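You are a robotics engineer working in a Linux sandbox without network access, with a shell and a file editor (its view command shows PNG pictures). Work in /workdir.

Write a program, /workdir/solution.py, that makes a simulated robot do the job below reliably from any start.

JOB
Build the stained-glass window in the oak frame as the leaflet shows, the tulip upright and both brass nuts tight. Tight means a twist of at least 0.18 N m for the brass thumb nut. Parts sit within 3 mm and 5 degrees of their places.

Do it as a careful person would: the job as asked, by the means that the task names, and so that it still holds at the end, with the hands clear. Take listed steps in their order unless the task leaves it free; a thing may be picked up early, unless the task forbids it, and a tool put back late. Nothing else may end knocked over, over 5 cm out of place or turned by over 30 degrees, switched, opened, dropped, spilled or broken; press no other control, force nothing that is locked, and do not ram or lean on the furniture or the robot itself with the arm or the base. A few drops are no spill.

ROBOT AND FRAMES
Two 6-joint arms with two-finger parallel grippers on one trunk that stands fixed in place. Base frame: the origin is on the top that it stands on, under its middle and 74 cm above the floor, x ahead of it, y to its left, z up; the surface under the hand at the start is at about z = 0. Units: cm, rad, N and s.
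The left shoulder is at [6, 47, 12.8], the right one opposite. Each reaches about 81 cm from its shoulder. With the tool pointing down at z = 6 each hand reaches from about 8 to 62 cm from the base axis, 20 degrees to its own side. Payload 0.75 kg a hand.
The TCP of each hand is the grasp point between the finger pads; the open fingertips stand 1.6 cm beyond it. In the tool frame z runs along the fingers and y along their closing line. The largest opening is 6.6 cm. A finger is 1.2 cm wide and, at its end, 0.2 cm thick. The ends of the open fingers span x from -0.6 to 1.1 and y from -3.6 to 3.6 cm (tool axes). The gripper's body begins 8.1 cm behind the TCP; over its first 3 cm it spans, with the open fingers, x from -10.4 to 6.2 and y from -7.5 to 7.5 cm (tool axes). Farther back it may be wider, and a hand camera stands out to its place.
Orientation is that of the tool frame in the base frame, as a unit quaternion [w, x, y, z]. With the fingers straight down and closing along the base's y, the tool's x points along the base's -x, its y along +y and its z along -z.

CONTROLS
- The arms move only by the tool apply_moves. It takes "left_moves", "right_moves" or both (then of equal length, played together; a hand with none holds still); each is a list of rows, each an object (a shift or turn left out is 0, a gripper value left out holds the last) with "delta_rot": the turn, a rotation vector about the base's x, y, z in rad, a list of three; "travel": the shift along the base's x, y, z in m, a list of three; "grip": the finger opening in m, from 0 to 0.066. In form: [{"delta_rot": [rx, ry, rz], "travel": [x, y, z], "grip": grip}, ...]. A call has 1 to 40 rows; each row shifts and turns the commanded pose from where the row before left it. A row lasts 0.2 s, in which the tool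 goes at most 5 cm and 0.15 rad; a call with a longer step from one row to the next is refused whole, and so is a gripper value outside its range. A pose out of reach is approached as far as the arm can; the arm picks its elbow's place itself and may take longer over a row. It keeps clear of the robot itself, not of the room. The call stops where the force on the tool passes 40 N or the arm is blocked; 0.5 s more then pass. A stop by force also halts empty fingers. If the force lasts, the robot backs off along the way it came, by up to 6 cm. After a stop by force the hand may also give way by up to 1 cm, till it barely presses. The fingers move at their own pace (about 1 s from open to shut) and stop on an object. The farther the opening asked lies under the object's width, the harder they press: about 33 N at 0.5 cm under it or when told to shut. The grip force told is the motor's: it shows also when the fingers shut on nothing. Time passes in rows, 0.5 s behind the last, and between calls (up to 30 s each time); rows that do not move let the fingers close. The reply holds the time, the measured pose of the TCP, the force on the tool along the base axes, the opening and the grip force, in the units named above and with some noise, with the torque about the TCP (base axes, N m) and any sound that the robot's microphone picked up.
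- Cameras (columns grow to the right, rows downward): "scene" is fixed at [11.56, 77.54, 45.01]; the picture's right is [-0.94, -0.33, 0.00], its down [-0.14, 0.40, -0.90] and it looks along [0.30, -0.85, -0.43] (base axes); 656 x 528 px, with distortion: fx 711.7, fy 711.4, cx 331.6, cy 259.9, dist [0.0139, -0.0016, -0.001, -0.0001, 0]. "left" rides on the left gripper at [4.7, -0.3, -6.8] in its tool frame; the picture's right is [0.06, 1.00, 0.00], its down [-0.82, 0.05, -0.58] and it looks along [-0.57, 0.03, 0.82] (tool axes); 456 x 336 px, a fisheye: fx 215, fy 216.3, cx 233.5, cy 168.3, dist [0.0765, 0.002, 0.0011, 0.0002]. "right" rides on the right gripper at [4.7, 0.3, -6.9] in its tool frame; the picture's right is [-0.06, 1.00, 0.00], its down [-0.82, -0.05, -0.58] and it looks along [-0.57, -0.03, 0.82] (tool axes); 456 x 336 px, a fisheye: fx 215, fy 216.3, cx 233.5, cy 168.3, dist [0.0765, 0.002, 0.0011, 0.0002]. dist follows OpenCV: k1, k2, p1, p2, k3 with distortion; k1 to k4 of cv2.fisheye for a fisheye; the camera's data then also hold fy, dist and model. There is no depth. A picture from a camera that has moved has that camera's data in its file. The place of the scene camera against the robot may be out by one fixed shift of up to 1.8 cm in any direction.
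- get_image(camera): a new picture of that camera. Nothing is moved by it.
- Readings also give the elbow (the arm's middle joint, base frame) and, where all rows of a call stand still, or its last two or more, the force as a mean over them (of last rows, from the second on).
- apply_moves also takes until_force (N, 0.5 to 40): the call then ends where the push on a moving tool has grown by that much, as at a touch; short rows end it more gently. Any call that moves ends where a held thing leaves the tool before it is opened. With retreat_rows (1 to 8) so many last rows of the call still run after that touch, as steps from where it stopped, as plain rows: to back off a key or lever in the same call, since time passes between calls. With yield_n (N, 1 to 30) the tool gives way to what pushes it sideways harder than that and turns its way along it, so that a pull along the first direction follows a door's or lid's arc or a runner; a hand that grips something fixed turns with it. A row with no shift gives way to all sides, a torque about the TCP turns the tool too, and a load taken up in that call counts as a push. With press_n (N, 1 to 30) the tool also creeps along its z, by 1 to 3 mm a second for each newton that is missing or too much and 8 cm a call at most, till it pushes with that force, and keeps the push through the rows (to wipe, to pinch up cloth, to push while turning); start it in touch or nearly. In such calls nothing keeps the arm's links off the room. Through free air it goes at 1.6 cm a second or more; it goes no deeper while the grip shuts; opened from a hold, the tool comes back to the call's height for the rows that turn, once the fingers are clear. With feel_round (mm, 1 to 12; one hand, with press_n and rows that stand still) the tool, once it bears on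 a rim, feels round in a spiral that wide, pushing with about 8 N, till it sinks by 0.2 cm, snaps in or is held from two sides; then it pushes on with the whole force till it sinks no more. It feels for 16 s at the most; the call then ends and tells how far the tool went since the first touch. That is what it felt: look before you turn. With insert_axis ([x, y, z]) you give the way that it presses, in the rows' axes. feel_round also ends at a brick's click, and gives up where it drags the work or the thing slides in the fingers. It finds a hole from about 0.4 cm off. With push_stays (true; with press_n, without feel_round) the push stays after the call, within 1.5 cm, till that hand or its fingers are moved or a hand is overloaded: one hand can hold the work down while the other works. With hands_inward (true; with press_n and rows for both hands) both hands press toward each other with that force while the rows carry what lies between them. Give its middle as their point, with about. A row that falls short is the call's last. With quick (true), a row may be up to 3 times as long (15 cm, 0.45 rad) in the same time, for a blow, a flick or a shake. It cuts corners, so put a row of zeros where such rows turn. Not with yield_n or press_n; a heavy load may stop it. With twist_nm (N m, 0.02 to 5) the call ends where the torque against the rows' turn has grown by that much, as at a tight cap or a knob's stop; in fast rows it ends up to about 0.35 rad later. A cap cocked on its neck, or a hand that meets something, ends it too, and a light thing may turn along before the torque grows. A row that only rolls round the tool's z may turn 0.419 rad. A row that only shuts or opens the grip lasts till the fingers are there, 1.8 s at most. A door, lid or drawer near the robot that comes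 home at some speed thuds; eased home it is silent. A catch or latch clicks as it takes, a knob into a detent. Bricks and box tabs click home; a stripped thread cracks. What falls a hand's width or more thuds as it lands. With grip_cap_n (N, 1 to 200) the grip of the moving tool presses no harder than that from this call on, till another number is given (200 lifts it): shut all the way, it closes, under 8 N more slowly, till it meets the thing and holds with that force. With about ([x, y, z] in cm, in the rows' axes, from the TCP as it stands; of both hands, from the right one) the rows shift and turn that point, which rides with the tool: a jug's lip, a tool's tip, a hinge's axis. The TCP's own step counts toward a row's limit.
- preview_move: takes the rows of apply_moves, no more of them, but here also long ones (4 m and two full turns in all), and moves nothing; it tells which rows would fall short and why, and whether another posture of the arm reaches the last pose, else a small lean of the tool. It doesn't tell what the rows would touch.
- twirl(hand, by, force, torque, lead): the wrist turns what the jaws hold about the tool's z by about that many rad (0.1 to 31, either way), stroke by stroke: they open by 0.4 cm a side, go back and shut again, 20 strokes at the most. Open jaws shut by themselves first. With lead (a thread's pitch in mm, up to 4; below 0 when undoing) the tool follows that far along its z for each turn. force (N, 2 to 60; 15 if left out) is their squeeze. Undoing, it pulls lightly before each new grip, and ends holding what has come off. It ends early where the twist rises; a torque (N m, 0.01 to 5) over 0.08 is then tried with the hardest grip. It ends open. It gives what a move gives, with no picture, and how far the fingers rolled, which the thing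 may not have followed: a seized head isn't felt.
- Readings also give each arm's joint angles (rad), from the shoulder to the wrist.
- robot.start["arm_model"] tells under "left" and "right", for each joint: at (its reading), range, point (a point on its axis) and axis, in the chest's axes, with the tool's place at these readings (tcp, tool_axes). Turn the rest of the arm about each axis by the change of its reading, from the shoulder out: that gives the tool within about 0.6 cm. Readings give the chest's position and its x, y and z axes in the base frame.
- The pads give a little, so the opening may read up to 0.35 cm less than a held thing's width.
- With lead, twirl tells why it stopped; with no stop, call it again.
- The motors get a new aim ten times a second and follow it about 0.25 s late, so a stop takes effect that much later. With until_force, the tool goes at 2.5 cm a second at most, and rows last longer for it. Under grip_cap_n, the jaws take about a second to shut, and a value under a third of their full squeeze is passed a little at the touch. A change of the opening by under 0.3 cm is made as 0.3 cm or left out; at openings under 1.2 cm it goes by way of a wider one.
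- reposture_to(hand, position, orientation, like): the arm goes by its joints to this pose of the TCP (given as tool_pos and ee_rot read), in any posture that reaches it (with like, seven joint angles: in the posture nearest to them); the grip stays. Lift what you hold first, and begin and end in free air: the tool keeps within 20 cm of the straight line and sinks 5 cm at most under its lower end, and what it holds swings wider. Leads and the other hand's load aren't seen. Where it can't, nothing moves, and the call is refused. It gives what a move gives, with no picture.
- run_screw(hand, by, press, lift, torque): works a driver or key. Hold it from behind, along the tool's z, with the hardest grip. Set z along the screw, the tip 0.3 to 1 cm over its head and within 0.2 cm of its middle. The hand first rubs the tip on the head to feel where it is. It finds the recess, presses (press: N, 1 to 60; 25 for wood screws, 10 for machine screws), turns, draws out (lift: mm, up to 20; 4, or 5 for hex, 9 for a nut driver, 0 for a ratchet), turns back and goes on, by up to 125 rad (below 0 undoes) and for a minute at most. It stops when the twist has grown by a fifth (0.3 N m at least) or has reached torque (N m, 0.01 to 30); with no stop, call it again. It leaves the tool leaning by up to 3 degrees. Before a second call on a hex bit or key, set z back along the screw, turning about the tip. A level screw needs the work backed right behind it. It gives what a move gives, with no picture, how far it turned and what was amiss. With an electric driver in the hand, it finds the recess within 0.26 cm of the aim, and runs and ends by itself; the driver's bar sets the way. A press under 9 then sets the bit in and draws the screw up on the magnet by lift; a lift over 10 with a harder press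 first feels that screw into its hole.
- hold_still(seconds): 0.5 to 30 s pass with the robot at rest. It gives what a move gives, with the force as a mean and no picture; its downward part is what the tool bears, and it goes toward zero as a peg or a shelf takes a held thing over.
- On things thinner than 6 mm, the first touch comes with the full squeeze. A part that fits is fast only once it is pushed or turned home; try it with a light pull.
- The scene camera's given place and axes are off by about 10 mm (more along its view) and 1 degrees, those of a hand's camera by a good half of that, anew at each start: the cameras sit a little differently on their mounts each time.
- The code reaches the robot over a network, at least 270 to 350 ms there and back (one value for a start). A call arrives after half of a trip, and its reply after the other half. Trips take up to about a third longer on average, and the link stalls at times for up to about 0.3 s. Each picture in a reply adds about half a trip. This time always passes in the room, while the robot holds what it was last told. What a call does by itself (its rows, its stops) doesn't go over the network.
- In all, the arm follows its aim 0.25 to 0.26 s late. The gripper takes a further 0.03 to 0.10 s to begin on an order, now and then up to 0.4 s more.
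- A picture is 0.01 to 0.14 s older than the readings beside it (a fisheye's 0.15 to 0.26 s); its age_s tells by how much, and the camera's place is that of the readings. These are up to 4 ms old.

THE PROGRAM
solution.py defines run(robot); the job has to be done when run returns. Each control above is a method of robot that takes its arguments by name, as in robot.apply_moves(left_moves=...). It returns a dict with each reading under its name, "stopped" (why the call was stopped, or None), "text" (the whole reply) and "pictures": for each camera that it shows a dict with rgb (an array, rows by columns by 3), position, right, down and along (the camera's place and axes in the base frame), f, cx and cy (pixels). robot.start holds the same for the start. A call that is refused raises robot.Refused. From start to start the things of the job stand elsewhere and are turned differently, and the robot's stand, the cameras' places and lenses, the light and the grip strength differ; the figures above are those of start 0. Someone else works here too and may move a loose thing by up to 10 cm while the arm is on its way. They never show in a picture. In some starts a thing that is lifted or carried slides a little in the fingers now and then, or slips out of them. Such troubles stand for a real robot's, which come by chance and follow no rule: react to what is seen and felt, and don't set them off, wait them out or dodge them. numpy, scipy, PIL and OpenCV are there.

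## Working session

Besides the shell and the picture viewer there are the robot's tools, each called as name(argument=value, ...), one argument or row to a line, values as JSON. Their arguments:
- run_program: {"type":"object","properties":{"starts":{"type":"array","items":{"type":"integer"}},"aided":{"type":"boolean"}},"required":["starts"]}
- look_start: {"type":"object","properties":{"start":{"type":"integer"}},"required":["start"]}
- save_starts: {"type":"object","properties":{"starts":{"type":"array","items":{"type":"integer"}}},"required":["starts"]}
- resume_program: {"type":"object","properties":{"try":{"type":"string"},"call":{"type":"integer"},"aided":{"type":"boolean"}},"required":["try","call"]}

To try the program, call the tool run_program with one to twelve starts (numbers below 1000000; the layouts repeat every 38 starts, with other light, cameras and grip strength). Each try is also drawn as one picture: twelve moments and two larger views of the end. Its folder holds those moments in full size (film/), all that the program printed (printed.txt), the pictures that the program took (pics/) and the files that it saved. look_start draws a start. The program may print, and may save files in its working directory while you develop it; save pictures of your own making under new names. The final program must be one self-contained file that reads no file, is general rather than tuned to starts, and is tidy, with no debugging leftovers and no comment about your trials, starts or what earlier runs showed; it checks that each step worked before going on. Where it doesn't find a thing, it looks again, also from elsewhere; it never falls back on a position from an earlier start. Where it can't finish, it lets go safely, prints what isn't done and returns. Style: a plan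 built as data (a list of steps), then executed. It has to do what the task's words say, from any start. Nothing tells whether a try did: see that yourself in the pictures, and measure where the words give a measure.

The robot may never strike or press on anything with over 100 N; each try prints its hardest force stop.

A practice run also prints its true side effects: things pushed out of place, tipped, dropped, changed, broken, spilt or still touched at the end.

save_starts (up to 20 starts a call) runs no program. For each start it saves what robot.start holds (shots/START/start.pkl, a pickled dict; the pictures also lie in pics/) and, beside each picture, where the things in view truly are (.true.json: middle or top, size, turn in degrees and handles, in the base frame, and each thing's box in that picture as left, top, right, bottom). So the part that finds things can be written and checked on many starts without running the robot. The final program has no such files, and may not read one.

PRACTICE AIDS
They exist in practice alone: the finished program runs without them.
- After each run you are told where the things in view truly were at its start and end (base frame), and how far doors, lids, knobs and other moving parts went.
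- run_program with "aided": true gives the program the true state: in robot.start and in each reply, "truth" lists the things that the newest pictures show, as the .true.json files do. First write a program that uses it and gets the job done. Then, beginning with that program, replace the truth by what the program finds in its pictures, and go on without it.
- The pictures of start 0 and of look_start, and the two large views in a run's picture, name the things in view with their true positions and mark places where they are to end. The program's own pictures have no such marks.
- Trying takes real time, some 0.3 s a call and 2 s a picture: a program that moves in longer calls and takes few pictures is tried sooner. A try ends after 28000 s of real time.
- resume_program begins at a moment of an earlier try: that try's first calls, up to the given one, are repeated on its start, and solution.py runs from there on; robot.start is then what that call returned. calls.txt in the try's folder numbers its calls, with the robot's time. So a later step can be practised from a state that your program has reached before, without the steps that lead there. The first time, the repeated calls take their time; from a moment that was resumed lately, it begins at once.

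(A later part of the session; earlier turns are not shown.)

```bash
cd /workdir && cat src/70_work.py src/90_run.py
```

```text
# ---------------------------------------------------------------- taking and passing things

class Hands:
    """Takes things, passes them from hand to hand and lets them go."""

    def __init__(self, world, driver, eyes):
        self.world, self.driver, self.eyes = world, driver, eyes

    def in_hand(self, thing, *sigmas):
        """A covariance for a held thing from deviations in the tool's axes."""
        to_thing = adjoint(invert(thing.place) @ shift(*PAD))
        return to_thing @ spread(*sigmas) @ to_thing.T

    def sighted(self, view, thing):
        """Looks whether a thing, and the stand that it rests in, are where they were."""
        enough, stand = max(0.4 - 0.08 * thing.misses, 0.2), thing.parent
        if isinstance(stand, Arm):
            return self.eyes.measure(view, thing).quality > enough - 0.15
        if stand is None:
            to_thing = adjoint(invert(pose(thing.place[:3, :3], thing.place[:3, 3] - thing.middle())))
            narrow, wide = (to_thing @ spread(size, size, size / 4, size, size, 6 * size) @ to_thing.T for size in (0.1, 0.7))
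            return self.eyes.follow(view, thing, narrow, wide, enough).quality > enough
        if self.eyes.follow(view, stand, STAYED, NUDGED).quality > 0.6:
            enough -= 0.15
        return self.eyes.measure(view, thing).quality > enough

    def reach(self, thing, pick):
        """Brings the open fingers round a thing, looking at it on the way."""
        arm = pick.arm
        self.driver.grip(arm, pick.opening)
        self.driver.travel(arm, arm.joints_for(thing.world() @ pick.tool @ shift(z=-STAND_OFF)))
        for back in (STAND_OFF, 2.6):
            self.driver.glide(arm, thing.world() @ pick.tool @ shift(z=-back))
            view = self.eyes.snap(arm)
            self.eyes.measure_fingers(view)
            if not self.sighted(view, thing):
                raise Trouble(f'the {thing.name} is not seen where it was')
        for _ in range(3):
            target = thing.world() @ pick.tool
            if not self.driver.glide(arm, target, 0.8) or norm(target[:3, 3] - arm.world()[:3, 3]) < 0.18:
                break
        if norm(target[:3, 3] - arm.world()[:3, 3]) > 0.6:
            raise Trouble(f'the fingers do not get round the {thing.name}')

    def shut_on(self, thing, pick):
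        """Shuts the fingers. Their gap tells whether they hold the thing, and which way up a strip lay."""
        arm, grip, stand = pick.arm, pick.grip, thing.parent
        self.driver.grip(arm, 0.0)
        if thing.kind in (SHORT, LONG) and grip.width < 2 and (arm.opening > 0.98) != (grip.width > 1):
            along = X if thing.kind is SHORT else Z
            quarter = shift(*thing.kind.shape.middle) @ turn(along, np.pi / 2) @ shift(*-thing.kind.shape.middle)
            width = 1.2 if arm.opening > 0.98 else 0.9
            held = Grip(quarter @ grip.tool, width, grip.cost, thing.kind is LONG or width < 1)
        else:
            held = grip
        if not max(held.width - 0.45, EMPTY) < arm.opening < held.width + 0.25:
            raise Trouble(f'the fingers missed the {thing.name}')
        off = twist_of(invert(pick.tool) @ invert(thing.world()) @ arm.world()) * (1, 0, 1, 0, 1, 0)
        arm.load, arm.grip = thing, held
        self.world.reset(thing, arm, invert(held.tool @ twisted(off)), np.zeros((6, 6)))
        self.world.loosen(thing, self.in_hand(thing, 0.12, 0.03, 0.12, 1.0, 2.0, 1.0))
        if stand and stand.kind:
            self.world.loosen(stand, spread(0.3, 0.3, 0, 0, 0, 1.5))

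    def grasp(self, thing, pick):
        """Takes hold of a thing; if that fails, the hand opens and draws back."""
        try:
            self.reach(thing, pick)
            self.shut_on(thing, pick)
        except Trouble:
            thing.misses += 1
            thing.missing = not isinstance(thing.parent, Arm)
            self.driver.grip(pick.arm, pick.opening)
            self.back_off(pick.arm)
            raise

    def take(self, thing, pick):
        arm, lift = pick.arm, lift_for(thing)
        self.driver.park(arm.other)
        self.grasp(thing, pick)
        self.driver.glide(arm, shift(z=lift) @ arm.world())
        self.check_hold(arm)

    def check_hold(self, arm):
        """Looks where the held thing now sits in the fingers, and gives that view."""
        thing, view = arm.load, self.eyes.snap(arm)
        self.eyes.follow(view, thing, self.in_hand(thing, 0.04, 0, 0.04, 0.2, 0.6, 0.2),
                         self.in_hand(thing, 0.35, 0, 0.35, 0.5, 7.0, 0.5))
        return view

    def held_grip(self, arm):
        return arm.grip._replace(tool=invert(arm.load.place))

    def let_go(self, arm, parent, room=0.8):
        thing, arm.load = arm.load, None
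        self.world.attach(thing, parent)
        self.driver.grip(arm, opening_for(arm.grip, room))

    def back_off(self, arm, distance=STAND_OFF):
        """Draws the hand away, the clearest way between straight back and straight up."""
        tool, obstacles = arm.world(), self.world.obstacles(arm)
        ways = [unit(share * Z - (1 - share) * tool[:3, 2] + 0.01 * X) for share in (0, 0.25, 0.5, 0.75, 1)]
        paths = [straight(arm, tool, shift(*way * distance) @ tool) for way in ways]
        marks = []
        for joints in paths:
            gaps = clearance(arm, joints[1:], obstacles, cap=1.0)
            marks.append(gaps.min() + gaps.mean() + 20 * min(joint_room(arm.side, joints).min(), 0))
        self.driver.follow(arm, paced(arm.side, paths[np.argmax(marks)].clip(*joint_limits(arm.side) + [[-0.04], [0.04]]), 1.5, 0.09))

    def hand_over(self, thing, pick, meeting):
        giver, taker = pick.arm.other, pick.arm
        self.driver.park(taker)
        self.driver.travel(giver, meeting)
        self.check_hold(giver)
        self.grasp(thing, pick)
        giver.load = None
        self.driver.grip(giver, opening_for(giver.grip, 1.0))
        self.driver.glide(giver, giver.world() @ shift(z=-STAND_OFF))
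        self.check_hold(taker)

    def put_down(self, arm, place):
        thing = arm.load
        self.driver.park(arm.other)
        self.driver.travel(arm, arm.joints_for(shift(z=STAND_OFF) @ place @ invert(thing.place)))
        self.check_hold(arm)
        for height in (1.0, 0.05):
            self.driver.glide(arm, shift(z=height) @ place @ invert(thing.place), 0.7)
        self.let_go(arm, None, 1.0)
        self.world.reset(thing, None, place, spread(0.3, 0.3, 0.2, 3, 3, 3))
        self.back_off(arm)


# ---------------------------------------------------------------- fitting the parts

PECKS, PITCH, NUT_START = 24, 0.1, 0.6
TIGHT = 0.3


class Fitting:
    """Brings a held part into its place in the frame."""

    def __init__(self, world, driver, eyes, planner, hands, frame):
        self.world, self.driver, self.eyes, self.planner, self.hands = world, driver, eyes, planner, hands
        self.frame, self.watching = frame, False

    def seat(self, step):
        height, place = step.place[2, 3], self.frame.world() @ step.place
        if step.action == 'stand':
            return Seat(place, BASE_TOP - height, 0)
        if step.part == SHORT.name:
            return Seat(place, POST_TOP + 0.6 - height, 7)
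        if step.action == 'slide':
            return Seat(place, POST_TOP - height, 11 if height == BASE_TOP else 4)
        return Seat(place, STUD_TOP - height, 0)

    def built(self):
        return [thing for thing in self.world.things if thing.built]

    def see_frame(self, views):
        """Fits the frame and what stands in it to these views."""
        fits = []
        for view in views:
            fits.append(self.eyes.follow(view, self.frame, STAYED, NUDGED))
            for thing in self.built():
                if thing.kind in (LONG, RAIL):
                    self.eyes.measure(view, thing)
        fits = [seen for seen in fits if seen.amount > 25]
        if fits and max(seen.quality for seen in fits) < 0.35:
            self.frame.missing = True
            raise Trouble('the frame is not seen where it was')

    def watch(self, part):
        """Looks at the held part and the frame with both cameras."""
        arm = part.parent
        views = [self.hands.check_hold(arm)] + ([self.eyes.snap(arm.other)] if self.watching else [])
        self.see_frame(views)
        for view in views[1:]:
            self.eyes.measure(view, part)

    def goal(self, step, part, height, aside=(0, 0)):
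        """The tool's pose that holds the part so high over its place."""
        return self.frame.world() @ shift(*aside, height) @ step.place @ invert(part.place)

    def miss(self, step, part):
        """Where the part's two lower ends are against their places, in the frame's axes."""
        ends = np.array([(x, 0, 0) for x in part.kind.shape.bounds[:, 0] * (part.kind is not NUT)])
        return carry(invert(self.frame.world() @ step.place) @ part.world(), ends) - ends

    def height(self, step, part):
        return self.miss(step, part)[:, 2].mean()

    def bring_over(self, step, part):
        """Takes the part over its place and the other camera to where it sees it enter; gives the height of release."""
        arm, seat = part.parent, self.seat(step)
        cost, place, release = self.planner.placings(part, seat, arm, [self.hands.held_grip(arm)])[0]
        if not np.isfinite(cost):
            raise Trouble(f'the {part.name} cannot be seated as it is held')
        self.world.relabel(part, invert(invert(seat.place) @ place))
        self.driver.park(arm.other)
        self.driver.travel(arm, arm.joints_for(self.goal(step, part, seat.entry + HOVER)))
        ends = part.kind.shape.bounds[:, 0] * (0.9 if part.kind is not NUT else 0)
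        points = carry(seat.place, np.array([(x, 0, seat.entry + 0.3) for x in ends]))
        own = unit(arm.camera.world()[:3, 3] - points.mean(0))
        keep_off = [shape for height in (seat.entry, (seat.entry + release) / 2, release)
                    for shape in arm.shapes(arm.joints_for(self.goal(step, part, height)))]
        across = seat.place[:3, 1] * (step.action != 'stand')
        self.driver.grip(arm.other, WIDEST)
        self.watching = self.eyes.go_to_see(
            arm.other, points, (14, 38), (10, 65), lambda backs: 8 * (backs @ own) ** 2 - 8 * (backs @ across) ** 2,
            self.world.shapes([part]), keep_off)
        self.watch(part)
        return release

    def guides(self, step, height):
        """How far the grooves on a column's two sides lie off their places, where the part is so high."""
        offsets = np.zeros((2, 2))
        for strip in self.built() if step.action == 'slide' else ():
            side = strip.place[0, 3] - step.place[0, 3]
            if strip.kind is LONG and abs(side) < COLUMN:
                point = carry(strip.place, Z * (step.place[2, 3] + height - SOCKET_FLOOR))
                offsets[int(side > 0)] = point[:2] - (np.sign(point[0]) * SOCKET_U, 0)
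        return offsets

    def hover(self, step, part, height, aim):
        for _ in range(4):
            self.driver.settle(part.parent, self.goal(step, part, height, aim), -Z)
            if np.abs(self.miss(step, part)[:, :2] - aim).max() < 0.07:
                break

    def press(self, step, part, level, aim):
        """Lowers the part slowly toward a level, and gives the height that it reaches."""
        arm = part.parent
        way = straight(arm, arm.world(), self.goal(step, part, level, aim))
        self.driver.follow(arm, paced(arm.side, way, 0.5, 0.03), touching=True)
        return self.height(step, part)

    def feel_stud(self, step, nut, top):
        """Touches the stud's top with the nut's rim, and gives the height at which that happens."""
        aside = 0.75 * (invert(self.frame.world()) @ nut.parent.world())[:2, 1]
        self.hover(step, nut, top + 0.5, aside)
        touch = self.press(step, nut, top - 0.55, aside)
        self.driver.glide(nut.parent, self.goal(step, nut, top + 0.8, aside), 0.8)
        return np.clip(touch, top - 0.3, top + 0.3)

    def enter(self, step, part):
        """Pecks with the part at its guides' mouth, in ever wider rings, until it goes in."""
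        arm, mouth = part.parent, self.seat(step).entry
        depths = np.array([0.55] if part.kind is NUT else [0.65, 1.2]) + 0.3 * (part.kind is SHORT)
        for attempt in range(PECKS):
            if attempt % 4 == 0:
                self.driver.settle(arm, self.goal(step, part, mouth + 0.6), -Z)
                self.watch(part)
                if part.kind is NUT:
                    mouth = self.feel_stud(step, part, self.seat(step).entry)
            aim = self.guides(step, mouth).mean(0)
            aim += 0.035 * np.sqrt(max(attempt - 1, 0)) * np.array([np.cos(2.4 * attempt), np.sin(2.4 * attempt)])
            self.hover(step, part, mouth + 0.35, aim)
            if all(self.press(step, part, level, aim) < level + 0.24 for level in mouth - depths):
                return aim
            self.driver.glide(arm, self.goal(step, part, mouth + 0.8, aim), 0.8)
        raise Trouble(f'the {part.name} does not go in')

    def lower(self, step, part, height, aim):
        """Lowers the part in its guides, a little at a time."""
        top = self.height(step, part)
        for level in np.linspace(top, height, int((top - height) / 2.0) + 2)[1:] if top > height else ():
            self.driver.glide(part.parent, self.goal(step, part, level, aim), 0.8)
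            if self.height(step, part) > level + 0.45:
                raise Trouble(f'the {part.name} jams')

    def insert(self, step, part):
        """Brings the part into its guides, lowers it as far as the hand can, lets it go and looks where it is."""
        arm, release = part.parent, self.bring_over(step, part)
        try:
            aim = self.enter(step, part)
            if part.kind is not NUT:
                self.lower(step, part, max(release, 0.35), aim)
        except Trouble:
            if arm.load:
                self.driver.glide(arm, shift(z=self.seat(step).entry + HOVER - self.height(step, part)) @ arm.world())
                raise
        top = self.height(step, part)
        if arm.load:
            self.hands.let_go(arm, self.frame)
        self.world.loosen(self.frame, spread(0.05, 0.05, 0, 0, 0, 0.2))
        self.hands.back_off(arm)
        self.locate(step, part, [NUT_START] if part.kind is NUT else np.arange(0, top + 0.1, 0.6))

    def locate(self, step, part, heights):
        """Looks at which of these heights over its place the part has come to rest; it is expected at the first."""
        doubt = spread(0.04, 0.04, 0.05, 1, 1, 1.5) if part.kind is LONG else spread(
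            0.08, 0.08, 0.2, 6 if part.kind is SHORT else 1, 1, 1)
        self.world.reset(part, self.frame, shift(z=heights[0]) @ step.place, doubt)
        points = carry(part.world(), part.kind.shape.middle + 0.7 * (part.kind.shape.corners[::3] - part.kind.shape.middle))
        across, views, fresh = self.frame.world()[:3, 1], [], [self.eyes.snap(arm) for arm in self.world.arms]
        for attempt in range(4):
            self.see_frame(fresh)
            views += fresh
            trials = [self.eyes.try_out(part, self.frame, shift(z=height) @ step.place, doubt, views) for height in heights]
            marks = np.array([quality for quality, _ in trials]) - 0.1 * (np.arange(len(trials)) > 0)
            if marks.argmax() == 0 and marks[0] > 0.5 - 0.08 * attempt or marks.max() > 0.4 and attempt > 1:
                self.world.restore(trials[marks.argmax()][1])
                if marks.argmax() > 0:
                    raise Trouble(f'the {part.name} has stuck above its place')
                return
            view = attempt < 3 and self.eyes.view_of(points, (15, 34), (5, 55), lambda backs: -12 * (backs @ across) ** 2,
                                                     self.world.shapes([part]), views[2:])
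            fresh = [view] if view else []
        self.world.lose(part)
        raise Trouble(f'the {part.name} is not seen in its place')

    def stroke(self, step, pick, height, start, angle):
        """Shuts the fingers on the nut at one heading and turns it. Gives how far, and whether the twist ended that."""
        arm = pick.arm

        def swing(first, last, level, **options):
            seat = self.frame.world() @ shift(z=level) @ step.place
            tools = np.array([seat @ turn(Z, -heading) @ pick.tool for heading in np.linspace(first, last, 20)])
            return self.driver.follow(arm, paced(arm.side, arm.joints_for(tools), 1.5, 0.13), **options)

        def heading():
            offset = invert(self.frame.world() @ step.place) @ arm.world() @ invert(pick.tool)
            return (np.pi / 2 - np.arctan2(offset[1, 0], offset[0, 0])) % (2 * np.pi) - np.pi / 2

        swing(heading(), start, height)
        self.driver.grip(arm, 0.0)
        held = abs(arm.opening - pick.grip.width + 0.15) < 0.3
        if held:
            swing(start, start + angle, height - 0.05, touching=True, twist_nm=TIGHT)
        turned, stalled = heading() - start, 'torque' in (self.driver.stop or '')
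        self.driver.grip(arm, pick.opening)
        if not held:
            raise Trouble('the fingers missed the nut')
        return turned, stalled

    def screw(self, step, nut):
        """Turns a nut that sits on its stud until two strokes in a row stall, the second almost at once."""
        pick, angle = self.planner.stroke(nut, self.seat(step))
        arm, stalls, turns = pick.arm, 0, 0.0
        self.driver.park(arm.other)
        try:
            self.hands.reach(nut, pick)
            start = height = np.clip(self.height(step, nut), 0, NUT_START)
            for count in range(int(10 * 2 * np.pi / angle)):
                turned, stalled = self.stroke(step, pick, max(height, 0), 0.0, angle)
                stalls = stalls + 1 if stalled and (stalls == 0 or turned < 30 * DEG) else int(stalled)
                if stalls == 2 and height > 0.25:
                    stalls, turned = 0, turned + self.stroke(step, pick, height, angle, -angle)[0]
                turns += turned / (2 * np.pi)
                height = start - PITCH * turns
                nut.place = shift(z=max(height, 0)) @ step.place
                if stalls == 2 or height < -0.3:
                    break
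                if count % 3 == 1:
                    self.see_frame([self.eyes.snap(arm)])
        finally:
            self.hands.back_off(arm)
        self.locate(step, nut, [0.0, NUT_START])
        if stalls < 2:
            raise Trouble('the nut does not get tight')


# ---------------------------------------------------------------- the plan

# A step names what is done with which part, and the part's place in the frame.
Step = namedtuple('Step', 'action part place')
COLUMN, STRIP_LEVEL = 2 * SOCKET_U, BASE_TOP + PANE_HEIGHT + HEART / 2
PLAN = [
    Step('stand', 'long strip', shift(-SOCKET_U, 0, SOCKET_FLOOR)),
    Step('stand', 'long strip', shift(SOCKET_U, 0, SOCKET_FLOOR)),
    Step('slide', 'blue pane', shift(-COLUMN, 0, BASE_TOP)),
    Step('slide', 'leaf pane', shift(0, 0, BASE_TOP)),
    Step('slide', 'blue pane', shift(COLUMN, 0, BASE_TOP)),
    Step('slide', 'short strip', shift(-COLUMN, 0, STRIP_LEVEL)),
    Step('slide', 'short strip', shift(0, 0, STRIP_LEVEL)),
    Step('slide', 'short strip', shift(COLUMN, 0, STRIP_LEVEL)),
    Step('slide', 'amber pane', shift(-COLUMN, 0, STRIP_LEVEL + HEART / 2)),
    Step('slide', 'tulip pane', shift(0, 0, STRIP_LEVEL + HEART / 2)),
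    Step('slide', 'amber pane', shift(COLUMN, 0, STRIP_LEVEL + HEART / 2)),
    Step('cap', 'top rail', shift(0, 0, POST_TOP)),
    Step('screw', 'brass nut', shift(-STUD_U, 0, POST_TOP + RAIL_HEIGHT)),
    Step('screw', 'brass nut', shift(STUD_U, 0, POST_TOP + RAIL_HEIGHT)),
]
ATTEMPTS = 8


class Builder:
    """Carries out the steps of the plan."""

    def __init__(self, robot):
        self.robot, self.world = robot, World(robot.start)
        self.driver = Driver(robot, self.world)
        self.eyes = Eyes(robot, self.world, self.driver)
        self.planner = Planner(self.world)
        self.hands = Hands(self.world, self.driver, self.eyes)
        self.survey = Survey(self.world, self.driver, self.eyes)
        self.frame = self.survey.frame
        self.fitting = Fitting(self.world, self.driver, self.eyes, self.planner, self.hands, self.frame)

    def parts_for(self, step):
        """The parts that can serve for a step; the one in a hand or in the frame, if there is one, comes alone."""
        parts = [thing for thing in self.world.things if thing.name == step.part and not thing.built]
        for thing in [self.frame] + parts:
            if thing.missing:
                self.survey.search(thing)
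        if not any(part.known() for part in parts):
            self.survey.search(parts[0])
        begun = [part for part in parts if part.parent is self.frame or isinstance(part.parent, Arm)]
        return begun or [part for part in parts if part.known()]

    def fetch(self, step, parts):
        """Brings one of the parts into a hand that can seat it, by way of the other hand or the table if need be."""
        seat, part = self.fitting.seat(step), parts[0]
        outlook = self.planner.outlook(part, seat)
        for _ in range(8):
            if not isinstance(part.parent, Arm):
                part, pick = self.planner.choose(parts, outlook)
                if pick is None:
                    for thing in parts:
                        thing.missing = True
                    raise Trouble(f'no hand can bring the {step.part} to its place')
                self.hands.take(part, pick)
            arm, held, parts = part.parent, self.hands.held_grip(part.parent), [part]
            own = self.planner.placings(part, seat, arm, [held])[0][0]
            pick, meeting = self.planner.takeover(part, arm, held, outlook, own)
            place = self.planner.stopover(part, arm, held, outlook, pick.cost if pick else own)
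            if place is not None:
                self.hands.put_down(arm, place)
            elif pick:
                self.hands.hand_over(part, pick, meeting)
            else:
                return part
        raise Trouble(f'the {step.part} does not come into a hand that can seat it')

    def attempt(self, step):
        parts = self.parts_for(step)
        part = parts[0]
        on_stud = step.action == 'screw' and part.parent is self.frame
        if not on_stud:
            part = self.fetch(step, parts)
            self.fitting.insert(step, part)
        if step.action == 'screw':
            self.fitting.screw(step, part)
        part.built = True

    def carry_out(self, step):
        for remaining in reversed(range(ATTEMPTS)):
            try:
                return self.attempt(step)
            except Trouble as trouble:
                if not remaining:
                    raise
                print(f'Trying again, as {trouble}.')

    def clear_hands(self):
        """Lays down whatever is still held, and takes the arms out of the way."""
        for arm in self.world.arms:
            for place in self.planner.resting_places(arm.load, arm, self.hands.held_grip(arm))[:3] if arm.load else ():
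                with contextlib.suppress(Trouble):
                    if arm.load:
                        self.hands.put_down(arm, place)
        for arm in self.world.arms:
            with contextlib.suppress(Trouble):
                self.driver.park(arm)


def run(robot):
    builder, done = Builder(robot), 0
    try:
        builder.survey.run(robot.start)
        for step in PLAN:
            builder.carry_out(step)
            done += 1
        print('The window is built and both nuts are tight.')
    except Trouble as trouble:
        print(f'Stopped, as {trouble}. Not done: ' + ', '.join(f'{step.action} the {step.part}' for step in PLAN[done:]))
    finally:
        builder.clear_hands()
```

```bash
cd /workdir && cat dev/h_6.py dev/sm.py dev/ov.py
```

```text
plain_run=run
def wrap(o,name,before=None,after=None):
    f=getattr(o,name)
    def g(*a,**k):
        if before: before(*a)
        r=f(*a,**k)
        if after: after(r,*a)
        return r
    setattr(o,name,g)
def run(robot):
    robot=Recorder(robot)
    if robot.start.get('time',9)==0: B=Builder(robot);S=Spy(B);k0=None
    else: B,S,k0=resume(robot);k0=k0[0] if isinstance(k0,tuple) else k0
    D,H,F,E,W=B.driver,B.hands,B.fitting,B.eyes,B.world;cur={};N=lambda:robot.n+getattr(B,'n0',0);seen=[];troubles=[];lean=lambda a:round(np.arccos(-a.world()[2,2])/DEG)
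    def truths(v,*a):
        for t in robot.pic.get('truth') or []:
            c=np.array(t['centre']);same=[o for o in seen if o['name']==t['name']]
            held=[a.load for a in W.arms if a.load and norm(a.load.middle()-c)<4 and a.load.name.split()[0] in t['name']]
            if held: log('    held-err',N(),held[0].middle()-c,'tilt',t['tilt'],round(np.arccos(min(1,abs(held[0].world()[2,2])))/DEG));continue
            if t['name']=='oak frame' and B.frame.found: cur['fe']=B.frame.world()[:2,3]-c[:2]
            if not any(norm(c-o['centre'])<.25 and abs(o['tilt']-t['tilt'])<3 and abs(o['yaw']-t['yaw'])<2 for o in same):
                if S.on and 'nut' not in t['name'] or S.on and c[2]<20: log('    TRUTH',N(),t['name'],c,t['yaw'],t['tilt'])
                seen.append(t)
    wrap(E,'snap',after=truths)
    def moved(r,arm,*a):
        if 'sp' in cur and arm.load: m=F.miss(*cur['sp']);log('    at',N(),m[:,0].mean(),m[:,1],'z',m[:,2],'F',force(B,arm))
    wrap(D,'follow',after=moved)
    wrap(H,'reach',lambda t,p:log('  reach',N(),t.name,t.middle(),p.arm.side,'w',p.grip.width,'open',p.opening,'cost',p.cost,'askew',twist_of(invert(p.grip.tool)@p.tool)[3:]/DEG,'misses',t.misses))
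    wrap(H,'shut_on',after=lambda r,t,p:log('  shut',N(),p.arm.opening,'lean',lean(p.arm),twist_of(p.arm.grip.tool@t.place)*[1,1,1,57,57,57]))
    wrap(H,'check_hold',after=lambda r,a:log('  hold',N(),a.opening,twist_of(a.load.place@a.grip.tool)*[1,1,1,57,57,57]))
    wrap(H,'hand_over',lambda *a:log(' HANDOVER',N()));wrap(H,'put_down',lambda *a:log(' PUTDOWN',N(),a[1][:3,3]))
    wrap(B.survey,'search',lambda t:log(' SEARCH',N(),t.name,t.middle()),lambda r,t:log(' found',N(),t.middle(),t.world()[2,:3]))
    wrap(F,'insert',lambda s,p:(cur.pop('sp',0),dump(B,(cur['k'],'held'))))
    wrap(F,'bring_over',after=lambda r,s,p:(log(' over',N(),'release',r,'watch',F.watching,'lean',lean(p.parent),'frame-err',cur.get('fe')),cur.update(sp=(s,p))))
    wrap(F,'feel_stud',after=lambda r,*a:log('  stud',r))
    wrap(F,'locate',lambda *a:cur.pop('sp',0),lambda r,s,p,h:log(' located',N(),twist_of(invert(s.place)@p.place)*[1,1,1,57,57,57]))
    wrap(E,'try_out',after=lambda r,t,par,pl,*a:S.on and log('   try',t.name[:5],pl[:3,3],'%.2f'%r[0]))
    wrap(F,'screw',lambda *a:dump(B,(cur['k'],'screw')))
    wrap(F,'stroke',after=lambda r,s,p,h,*a:log('  stroke',N(),p.arm.side,'lean',lean(p.arm),'h',h,'turned',r[0]/DEG,r[1],[(t['foot_top_z'][0],t['yaw']) for t in robot.pic.get('truth') or [] if 'nut' in t['name'] and t['centre'][2]>20]))
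    at=B.attempt
    def attempt(step):
        try: at(step)
        except Trouble as e: cur.pop('sp',0);log('TROUBLE',N(),e);troubles.append(f'{cur["k"]}@{N()}:{e}');dump(B,(cur['k'],'trouble'));raise
    B.attempt=attempt
    global print
    pr,print=print,lambda *a:None
    k=k0 or 0;cur['k']=-1
    try:
        if k0 is None: B.survey.run(robot.start);log('survey',[t.name for t in W.things if not t.known()])
        S.on=True
        for k in range(k0 or 0,LAST if 'LAST' in globals() else 14):
            cur['k']=k;log('STEP',k,PLAN[k].part);dump(B,k);B.carry_out(PLAN[k])
        k+=1
    except Trouble as e: log('GIVE UP',e)
    except Exception:
        import traceback;log(traceback.format_exc());troubles.append('CRASH '+traceback.format_exc()[-300:])
    B.clear_hands();S.flush();log('END',k,troubles);pr('done',k,'t=%.0f cpu=%.0f'%(robot.last['time'],time.process_time()),[t[:60] for t in troubles[:8]])
"""sm.py run... : per step summary of a log"""
import sys,re,glob
for d in sys.argv[1:]:
  for dd in sorted(glob.glob('/workdir/runs/'+d+'*')):
    L=open(dd+'/log.txt').read().split('\nSTEP ')[1:];out=[]
    for s in L:
        k=s.split()[0];ck=re.findall(r'CK (\d+) .* t=(\d+)',s);n=len(re.findall(r'\n    at ',s));h=s.count('HANDOVER');tr=s.count('TROUBLE')
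        w='!'*len(re.findall('watch False',s))
        out.append(f"{k}:{n}"+'h'*h+'p'*s.count('PUTDOWN')+'T'*tr+w+'S'*s.count('SOUND'))
    print(dd[-8:],' '.join(out))
"""ov.py run ncol scale call[:x,y,w,h] ... -> tmp/s.png (negative scale: no overlay)"""
import sys,pickle,cv2,numpy as np,glob
run,n,s=sys.argv[1],int(sys.argv[2]),float(sys.argv[3]);ims=[];plain=s<0;s=abs(s)
cols=[(255,0,255),(255,255,0),(0,0,255),(0,255,255),(255,0,0),(0,255,0)]
for a in sys.argv[4:]:
    c,*crop=a.split(':');png,pts,txt=pickle.load(open(f'/workdir/runs/{run}/ov/{c}.pkl','rb'))
    im=cv2.resize(cv2.imdecode(png,1)[:,:,::-1],None,fx=s,fy=s,interpolation=cv2.INTER_CUBIC)
    for k,P in enumerate([] if plain else pts):
        for u in P: cv2.circle(im,tuple(np.round(((u+.5)*s-.5)*8).astype(int).tolist()),5 if s<2 else 7,cols[k%6],-1,cv2.LINE_AA,3)
    if crop:
        x,y,w,h=map(int,crop[0].split(','));x=int(np.clip(x-w/2,0,456-w));y=int(np.clip(y-h/2,0,336-h));im=im[int(y*s):int(y*s)+int(h*s),int(x*s):int(x*s)+int(w*s)].copy()
    cv2.putText(im,txt,(3,14),0,.45,(0,0,0),3);cv2.putText(im,txt,(3,14),0,.45,(255,255,255),1);ims.append(im)
while len(ims)%n: ims.append(ims[0]*0)
cv2.imwrite('/workdir/tmp/s.png',np.vstack([np.hstack(ims[i:i+n]) for i in range(0,len(ims),n)]))
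```

```bash
cd /workdir && python3 dev/sm.py 020; cat dev/rec.py dev/ck.py; ls runs | tail -30; nproc; free -g
```

```text
start380 0:8 1:116 2:8h 3:16 4:17hhT 5:9! 6:13 7:8! 8:9 9:8 10:11 11:12 12:8 13:7
start383 0:9 1:110 2:8! 3:10 4:10 5:9! 6:16! 7:17! 8:7 9:9 10:14 11:14 12:9 13:7
start384 0:27 1:55 2:9h 3:11 4:12 5:17T 6:5h 7:0TTTTTTTT
start386 0:24 1:22 2:20hhh! 3:11h! 4:12h! 5:18! 6:16! 7:8! 8:8h 9:11h 10:8h 11:5 12:15 13:0TTTTTTTT
start389 0:6 1:5 2:25! 3:25h 4:748hpTTTTTTTT
start392 0:85 1:32 2:758TTTTTT 3:21hhh! 4:9h 5:27 6:283TTT!!!! 7:87! 8:75 9:103 10:9hh 11:5 12:10T!! 13:63
start393 0:13 1:9 2:20h 3:301hTTTTTTTT!
start399 0:6 1:15 2:11! 3:22h 4:7hS 5:7! 6:11! 7:78! 8:8 9:8 10:9h 11:31 12:31 13:35!
start401 0:160T 1:27 2:16h! 3:8h 4:19h! 5:7! 6:37! 7:13h! 8:14h 9:7h 10:18h 11:16TT 12:8TTTTTTTT!
start406 0:15 1:29 2:10hhh 3:12 4:9 5:6 6:15 7:8hpTT! 8:9! 9:15 10:9 11:68T 12:7T 13:13
start411 0:12 1:21 2:7S 3:11hhh! 4:13hhh 5:9! 6:118T!! 7:9h! 8:8 9:8hhh 10:29h 11:5 12:7TTTTTTTT
start413 0:5 1:36 2:9hhh! 3:13h! 4:10hhh! 5:15! 6:14! 7:16p! 8:11h 9:8hhhhT 10:9h 11:26 12:8 13:13TTTTT
import pickle,time
class Recorder:
    """logs calls (pictures as png) to rec.pkl"""
    def __init__(s,robot):
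        s.r=robot;s.start=robot.start;s.Refused=robot.Refused;s.f=open('rec.pkl','wb');s.n=0;s.last=robot.start;s.put('start',{},robot.start);s.pics=0;s.pic={}
    def put(s,name,k,r):
        r=dict(r)
        if r.get('pictures'): r['pictures']={c:{**p,'rgb':cv2.imencode('.png',p['rgb'])[1]} for c,p in r['pictures'].items() if c!='scene' or name!='start'}
        pickle.dump((name,k,r),s.f);s.f.flush()
    def __getattr__(s,name):
        def call(**k):
            r=getattr(s.r,name)(**k);s.n+=1;s.put(name,k,r)
            if name=='get_image': s.pics+=1;s.pic=r
            elif name!='preview_move': s.last=r
            return r
        return call
import os
def log(*a):
    with open('log.txt','a') as f: f.write(' '.join(str(np.round(x,2) if isinstance(x,(np.ndarray,float,np.floating)) else x) for x in a)+'\n')
np.set_printoptions(precision=2,suppress=True,linewidth=200)
def dump(B,tag):
    """checkpoint for resume_program"""
    W=B.world;P=W.parts();ix={id(p):i for i,p in enumerate(P)}
    enc=lambda v:('#',ix[id(v)]) if isinstance(v,Body) else ('g',tuple(v)) if isinstance(v,Grip) else ('v',v)
    d=dict(cov=W.covariance,parts=[{k:enc(v) for k,v in vars(p).items() if k!='kind'} for p in P],room=(W.room[1][0].bounds[1,1],W.room[2][0].bounds[0,0],W.room[3][0].bounds[0,1]),start=getattr(B,'start0',None) or B.robot.start,tag=tag)
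    pickle.dump(d,open(f'ck_{B.robot.n+getattr(B,"n0",0)}.pkl','wb'));log('CK',B.robot.n+getattr(B,'n0',0),tag,'t=%.0f cpu=%.0f'%(B.robot.last['time'],time.process_time()))
def load(robot,path):
    d=pickle.load(open(path,'rb'));st=robot.start;robot.start=d['start'];B=Builder(robot);robot.start=st;B.start0=d['start'];B.n0=int(path.split('ck_')[1][:-4])
    W=B.world;P=W.parts();W.covariance=d['cov'];W.room=room_shapes(*d['room'])
    for p,vs in zip(P,d['parts']): vars(p).update({k:P[v] if t=='#' else Grip(*v) if t=='g' else v for k,(t,v) in vs.items()})
    return B,d['tag']
class Spy:
    """logs fits and saves overlays"""
    def __init__(s,B):
        s.B=B;E=B.eyes;m=E.measure;s.n=0;s.view=None;s.txt='';s.on=False;sn=E.snap
        def measure(view,thing,*a,**k):
            r=m(view,thing,*a,**k)
            if view is s.view and len(s.txt)<90: s.txt+=' %s%.2f'%(thing.name[:2],r.quality)
            return r
        def snap(arm,*a):
            s.flush();s.view=sn(arm,*a);s.txt='';s.call=B.robot.n+getattr(B,'n0',0);s.state=None;return s.view
        E.measure=measure;E.snap=snap;pl=B.driver.play
        def play(*a,**k):
            s.flush();r=pl(*a,**k)
            if not r: log('  STOP',B.robot.n+getattr(B,'n0',0),B.driver.stop,extra(B.robot.last)[:200])
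            t=B.robot.last['text']
            if 'hear' in t or 'sound' in t or 'thud' in t or 'click' in t or 'crack' in t: log('  SOUND',[l for l in t.split('\n') if any(w in l for w in('hear','sound','thud','click','crack'))])
            return r
        B.driver.play=play
    def flush(s):
        v=s.view;s.view=None
        if v is None or not s.on: return
        s.B.eyes.aim(v);items=s.B.world.shapes();pts=[]
        for k,(sh,p) in enumerate(items):
            if norm(carry(p,sh.middle)-v.pose[:3,3])<45: pts.append(Outline(v,sh,p,[i for i in items if i[1] is not p],gap=3).projected(p)[0])
        os.makedirs('ov',exist_ok=True);pickle.dump((cv2.imencode('.png',v.rgb)[1],pts,f'{s.call}{v.arm.side[0]}'+s.txt),open(f'ov/{s.call}.pkl','wb'));log('  pic',s.call,v.arm.side[0],s.txt)
def truth_of(B,name,near):
    r=B.robot.r.get_image(camera='scene');B.robot.n+=1;c=[t for t in r.get('truth',[]) if name in t['name']]
    return c and (lambda t:(t['centre'],t['yaw'],t['tilt'],t['foot_top_z']))(min(c,key=lambda t:norm(np.array(t['centre'])-near)))
def extra(r):
    return ' | '.join(l for l in r['text'].split('\n') if not l.startswith(('time','left_','right_','chest')) and 'allow a turn' not in l)
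def force(B,arm): return np.array(B.robot.last.get(arm.side+'_mean force',B.robot.last[arm.side+'_ft_force']))
def resume(robot):
    B,tag=load(robot,'/workdir/runs/'+open('/workdir/dev/resume.txt').read().strip());S=Spy(B);S.on=True;return B,S,tag
017_start15
017_start16
017_start18
017_start19
017_start22
017_start4
017_start6
017_start7
018_start23
018_start24
018_start26
018_start27
018_start32
018_start33
018_start34
018_start35
018_start36
018_start37
020_start380
020_start383
020_start384
020_start386
020_start389
020_start392
020_start393
020_start399
020_start401
020_start406
020_start411
020_start413
2
               total        used        free      shared  buff/cache   available
Mem:               3           0           3           0           0           3
Swap:              0           0           0
```

```bash
cd /workdir && awk '/^STEP 12/{p=1} p' runs/020_start401/log.txt | grep -v '^   try\|^    at\|held-err\|fit\|^CK' | cut -c1-190 | head -120
```

```text
STEP 12 brass nut
  pic 914 r  oa0.64 oa0.64 lo0.00 lo0.00 to0.75
  reach 915 brass nut [36.67 -4.6   1.65] right w 2.56 open 4.6 cost 3.3 askew [0. 0. 0.] misses 0
  pic 920 r  br0.64 br0.64
  pic 922 r  br0.62 br0.63
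  shut 924 2.48 lean 42 [-0.02 -0.01  0.21 -0.01  0.02 -0.  ]
  hold 926 2.48 [ 0.2   0.   -0.25 -0.   -1.06 -0.05]
  pic 926 r  br0.49 br0.46
  hold 929 2.48 [   1.48   -0.23    0.82 -106.54    0.13  124.55]
 over 929 release 0.0 watch False lean 41 frame-err [0.28 0.17]
  pic 929 r  br0.69 br0.69 oa0.54 oa0.54 lo0.00 lo0.00 to0.75
  hold 931 2.48 [   1.49   -0.23    0.81 -106.27    0.28  124.68]
  pic 931 r  br0.69 br0.68 oa0.53 oa0.55 lo0.00 lo0.00 to0.74
  stud 1.38
  pic 941 l 
 located 942 [ 0.05  0.05  0.81  0.21  0.12 -0.05]
  reach 942 brass nut [ 8.95 -8.32 23.  ] right w 2.56 open 3.6 cost 0.0 askew [0. 0. 0.] misses 0
  pic 942 r  oa0.55 oa0.53 lo0.00 lo0.00 to0.74 br0.75
  pic 946 r  oa0.00 br0.60
  pic 948 r  oa0.00 br0.53
  stroke 954 right lean 50 h 0.6 turned 69.99 False [(21.3, 165.0)]
  stroke 958 right lean 50 h 0.58 turned 69.72 False [(21.3, 165.0)]
  pic 959 r  oa0.59 oa0.58 lo0.00 lo0.00 to0.62
  stroke 963 right lean 50 h 0.56 turned 69.64 False [(21.3, 25.0)]
  stroke 967 right lean 50 h 0.54 turned 69.59 False [(21.3, 25.0)]
  stroke 971 right lean 50 h 0.52 turned 69.76 False [(21.3, 25.0)]
  pic 972 r  oa0.51 oa0.54 lo0.73 lo0.00 to0.59
  stroke 976 right lean 49 h 0.5 turned 69.79 False [(21.2, -176.0)]
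  stroke 980 right lean 50 h 0.48 turned 69.39 False [(21.2, -176.0)]
  stroke 984 right lean 50 h 0.46 turned 69.82 False [(21.2, -176.0)]
  pic 985 r  oa0.59 oa0.60 lo0.70 lo0.00 to0.60
  stroke 989 right lean 50 h 0.45 turned 69.78 False [(21.1, -20.0)]
  stroke 993 right lean 50 h 0.43 turned 69.67 False [(21.1, -20.0)]
  stroke 997 right lean 50 h 0.41 turned 69.15 False [(21.1, -20.0)]
  pic 998 r  oa0.67 oa0.59 lo0.68 lo0.00 to0.61
  stroke 1002 right lean 50 h 0.39 turned 69.49 False [(21.1, 141.0)]
  stroke 1006 right lean 50 h 0.37 turned 69.75 False [(21.1, 141.0)]
  stroke 1010 right lean 50 h 0.35 turned 70.17 False [(21.1, 141.0)]
  pic 1011 r  oa0.66 oa0.64 lo0.59 lo0.00 to0.62
  stroke 1015 right lean 50 h 0.33 turned 69.43 False [(21.0, -66.0)]
  stroke 1019 right lean 50 h 0.31 turned 70.19 False [(21.0, -66.0)]
  stroke 1023 right lean 50 h 0.29 turned 69.75 False [(21.0, -66.0)]
  pic 1024 r  oa0.56 oa0.58 lo0.62 lo0.00 to0.58
  stroke 1028 right lean 50 h 0.27 turned 69.58 False [(21.0, 95.0)]
  stroke 1032 right lean 49 h 0.25 turned 69.61 False [(21.0, 95.0)]
  stroke 1036 right lean 50 h 0.23 turned 69.75 False [(21.0, 95.0)]
  pic 1037 r  oa0.58 oa0.58 lo0.72 lo0.00 to0.58
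  stroke 1041 right lean 50 h 0.21 turned 69.65 False [(20.9, -111.0)]
  stroke 1045 right lean 50 h 0.19 turned 69.57 False [(20.9, -111.0)]
  stroke 1049 right lean 50 h 0.17 turned 69.08 False [(20.9, -111.0)]
  pic 1050 r  oa0.57 oa0.61 lo0.68 lo0.00 to0.59
  stroke 1054 right lean 50 h 0.15 turned 69.59 False [(20.9, 48.0)]
  stroke 1058 right lean 50 h 0.14 turned 69.46 False [(20.9, 48.0)]
  stroke 1062 right lean 50 h 0.12 turned 69.5 False [(20.9, 48.0)]
  pic 1063 r  oa0.57 oa0.57 lo0.63 lo0.00 to0.55
  stroke 1067 right lean 50 h 0.1 turned 69.91 False [(20.8, -155.0)]
  stroke 1071 right lean 50 h 0.08 turned 69.65 False [(20.8, -155.0)]
  stroke 1075 right lean 50 h 0.06 turned 69.56 False [(20.8, -155.0)]
  pic 1076 r  oa0.64 oa0.63 lo0.69 lo0.00 to0.66
  stroke 1080 right lean 50 h 0.04 turned 69.33 False [(20.8, 4.0)]
  stroke 1084 right lean 50 h 0.02 turned 69.64 False [(20.8, 4.0)]
  stroke 1088 right lean 50 h 0.0 turned 69.81 False [(20.8, 4.0)]
  pic 1089 r  oa0.59 oa0.60 lo0.63 lo0.00 to0.61
  stroke 1093 right lean 50 h 0 turned 69.28 False [(20.7, 159.0)]
  stroke 1097 right lean 51 h 0 turned 69.06 False [(20.7, 159.0)]
  stroke 1101 right lean 50 h 0 turned 68.21 False [(20.7, 159.0)]
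  pic 1102 r  oa0.63 oa0.65 lo0.74 lo0.00 to0.62
  stroke 1106 right lean 50 h 0 turned 68.88 False [(20.7, 151.0)]
  stroke 1110 right lean 50 h 0 turned 69.3 False [(20.7, 151.0)]
  stroke 1114 right lean 50 h 0 turned 68.99 False [(20.7, 151.0)]
  pic 1115 r  oa0.49 oa0.54 lo0.63 lo0.00 to0.57
  stroke 1119 right lean 50 h 0 turned 68.61 False [(20.7, 149.0)]
  stroke 1123 right lean 50 h 0 turned 68.64 False [(20.7, 149.0)]
  stroke 1127 right lean 50 h 0 turned 68.67 False [(20.7, 149.0)]
  pic 1128 r  oa0.55 oa0.58 lo0.63 lo0.00 to0.55
  stroke 1132 right lean 50 h 0 turned 69.54 False [(20.7, 148.0)]
  stroke 1136 right lean 50 h 0 turned 69.3 False [(20.7, 148.0)]
  stroke 1140 right lean 50 h 0 turned 68.75 False [(20.7, 148.0)]
    TRUTH 1141 short lead strip [12.8 -9.  11.3] 178.0 0
    TRUTH 1141 blue pane [12.7 -9.   7.2] 178.0 0
    TRUTH 1141 amber pane [12.8 -9.  15.4] 178.0 0
  pic 1141 r  oa0.52 oa0.55 lo0.70 lo0.00 to0.58
  stroke 1145 right lean 50 h 0 turned 68.78 False [(20.7, 148.0)]
  stroke 1149 right lean 50 h 0 turned 69.12 False [(20.7, 148.0)]
  stroke 1153 right lean 50 h 0 turned 68.6 False [(20.7, 148.0)]
  pic 1155 l 
  pic 1156 r  oa0.00 lo0.00 lo0.00 to0.82 br0.58 br0.57
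 located 1159 [-0.02 -0.03  0.03 -0.02  0.37 -0.  ]
TROUBLE 1159 the nut does not get tight
  reach 1159 brass nut [ 8.86 -8.67 22.2 ] right w 2.56 open 3.6 cost 0.0 askew [0. 0. 0.] misses 0
  pic 1159 r  oa0.58 oa0.59 lo0.82 lo0.83 to0.66 br0.43 br0.41
  pic 1163 r  oa0.00 br0.54
  pic 1165 r  oa0.00 br0.52
  stroke 1170 right lean 50 h 0.02 turned 68.88 False [(20.7, 147.0)]
  stroke 1174 right lean 50 h 0 turned 68.77 False [(20.7, 147.0)]
    TRUTH 1175 short lead strip [19.2 -9.2 11.3] 179.0 0
  pic 1175 r  oa0.57 oa0.58 lo0.66 lo0.00 to0.58
  stroke 1179 right lean 50 h 0 turned 68.48 False [(20.7, 147.0)]
  stroke 1183 right lean 50 h 0 turned 69.07 False [(20.7, 147.0)]
  stroke 1187 right lean 50 h 0 turned 69.0 False [(20.7, 147.0)]
    TRUTH 1188 long lead strip [15.9 -9.2 10. ] 179.0 180
    TRUTH 1188 tulip pane [19.2 -9.3 15.4] -1.0 0
  pic 1188 r  oa0.56 oa0.59 lo0.67 lo0.00 to0.62
  stroke 1192 right lean 50 h 0 turned 69.03 False [(20.7, 146.0)]
  STOP 1195 stopped in row 14 (right hand): the torque grew by the amount asked; the commanded pose is now the measured one stops so far: 128, the hardest at 57 N | stopped in row 14 (right 
  stroke 1196 right lean 50 h 0 turned 69.14 True [(20.7, 146.0)]
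  stroke 1200 right lean 49 h 0 turned 68.7 False [(20.7, 146.0)]
    TRUTH 1201 leaf pane [19.2 -9.3  7.2] 179.0 0
  pic 1201 r  oa0.57 oa0.62 lo0.70 lo0.00 to0.55
  stroke 1205 right lean 50 h 0 turned 68.67 False [(20.7, 145.0)]
  stroke 1209 right lean 50 h 0 turned 69.01 False [(20.7, 145.0)]
  STOP 1212 stopped in row 14 (right hand): the torque grew by the amount asked; the commanded pose is now the measured one stops so far: 128, the hardest at 57 N | stopped in row 14 (right 
  stroke 1213 right lean 50 h 0 turned 69.31 True [(20.7, 145.0)]
    TRUTH 1214 oak frame [19.1 -9.3 11. ] 179.0 0
  pic 1214 r  oa0.53 oa0.57 lo0.67 lo0.00 to0.60
  stroke 1218 right lean 50 h 0 turned 68.57 False [(20.7, 144.0)]
  stroke 1222 right lean 50 h 0 turned 68.5 False [(20.7, 144.0)]
  stroke 1226 right lean 50 h 0 turned 69.03 False [(20.7, 144.0)]
  pic 1227 r  oa0.53 oa0.54 lo0.69 lo0.00 to0.60
  stroke 1231 right lean 50 h 0 turned 69.32 False [(20.7, 144.0)]
```

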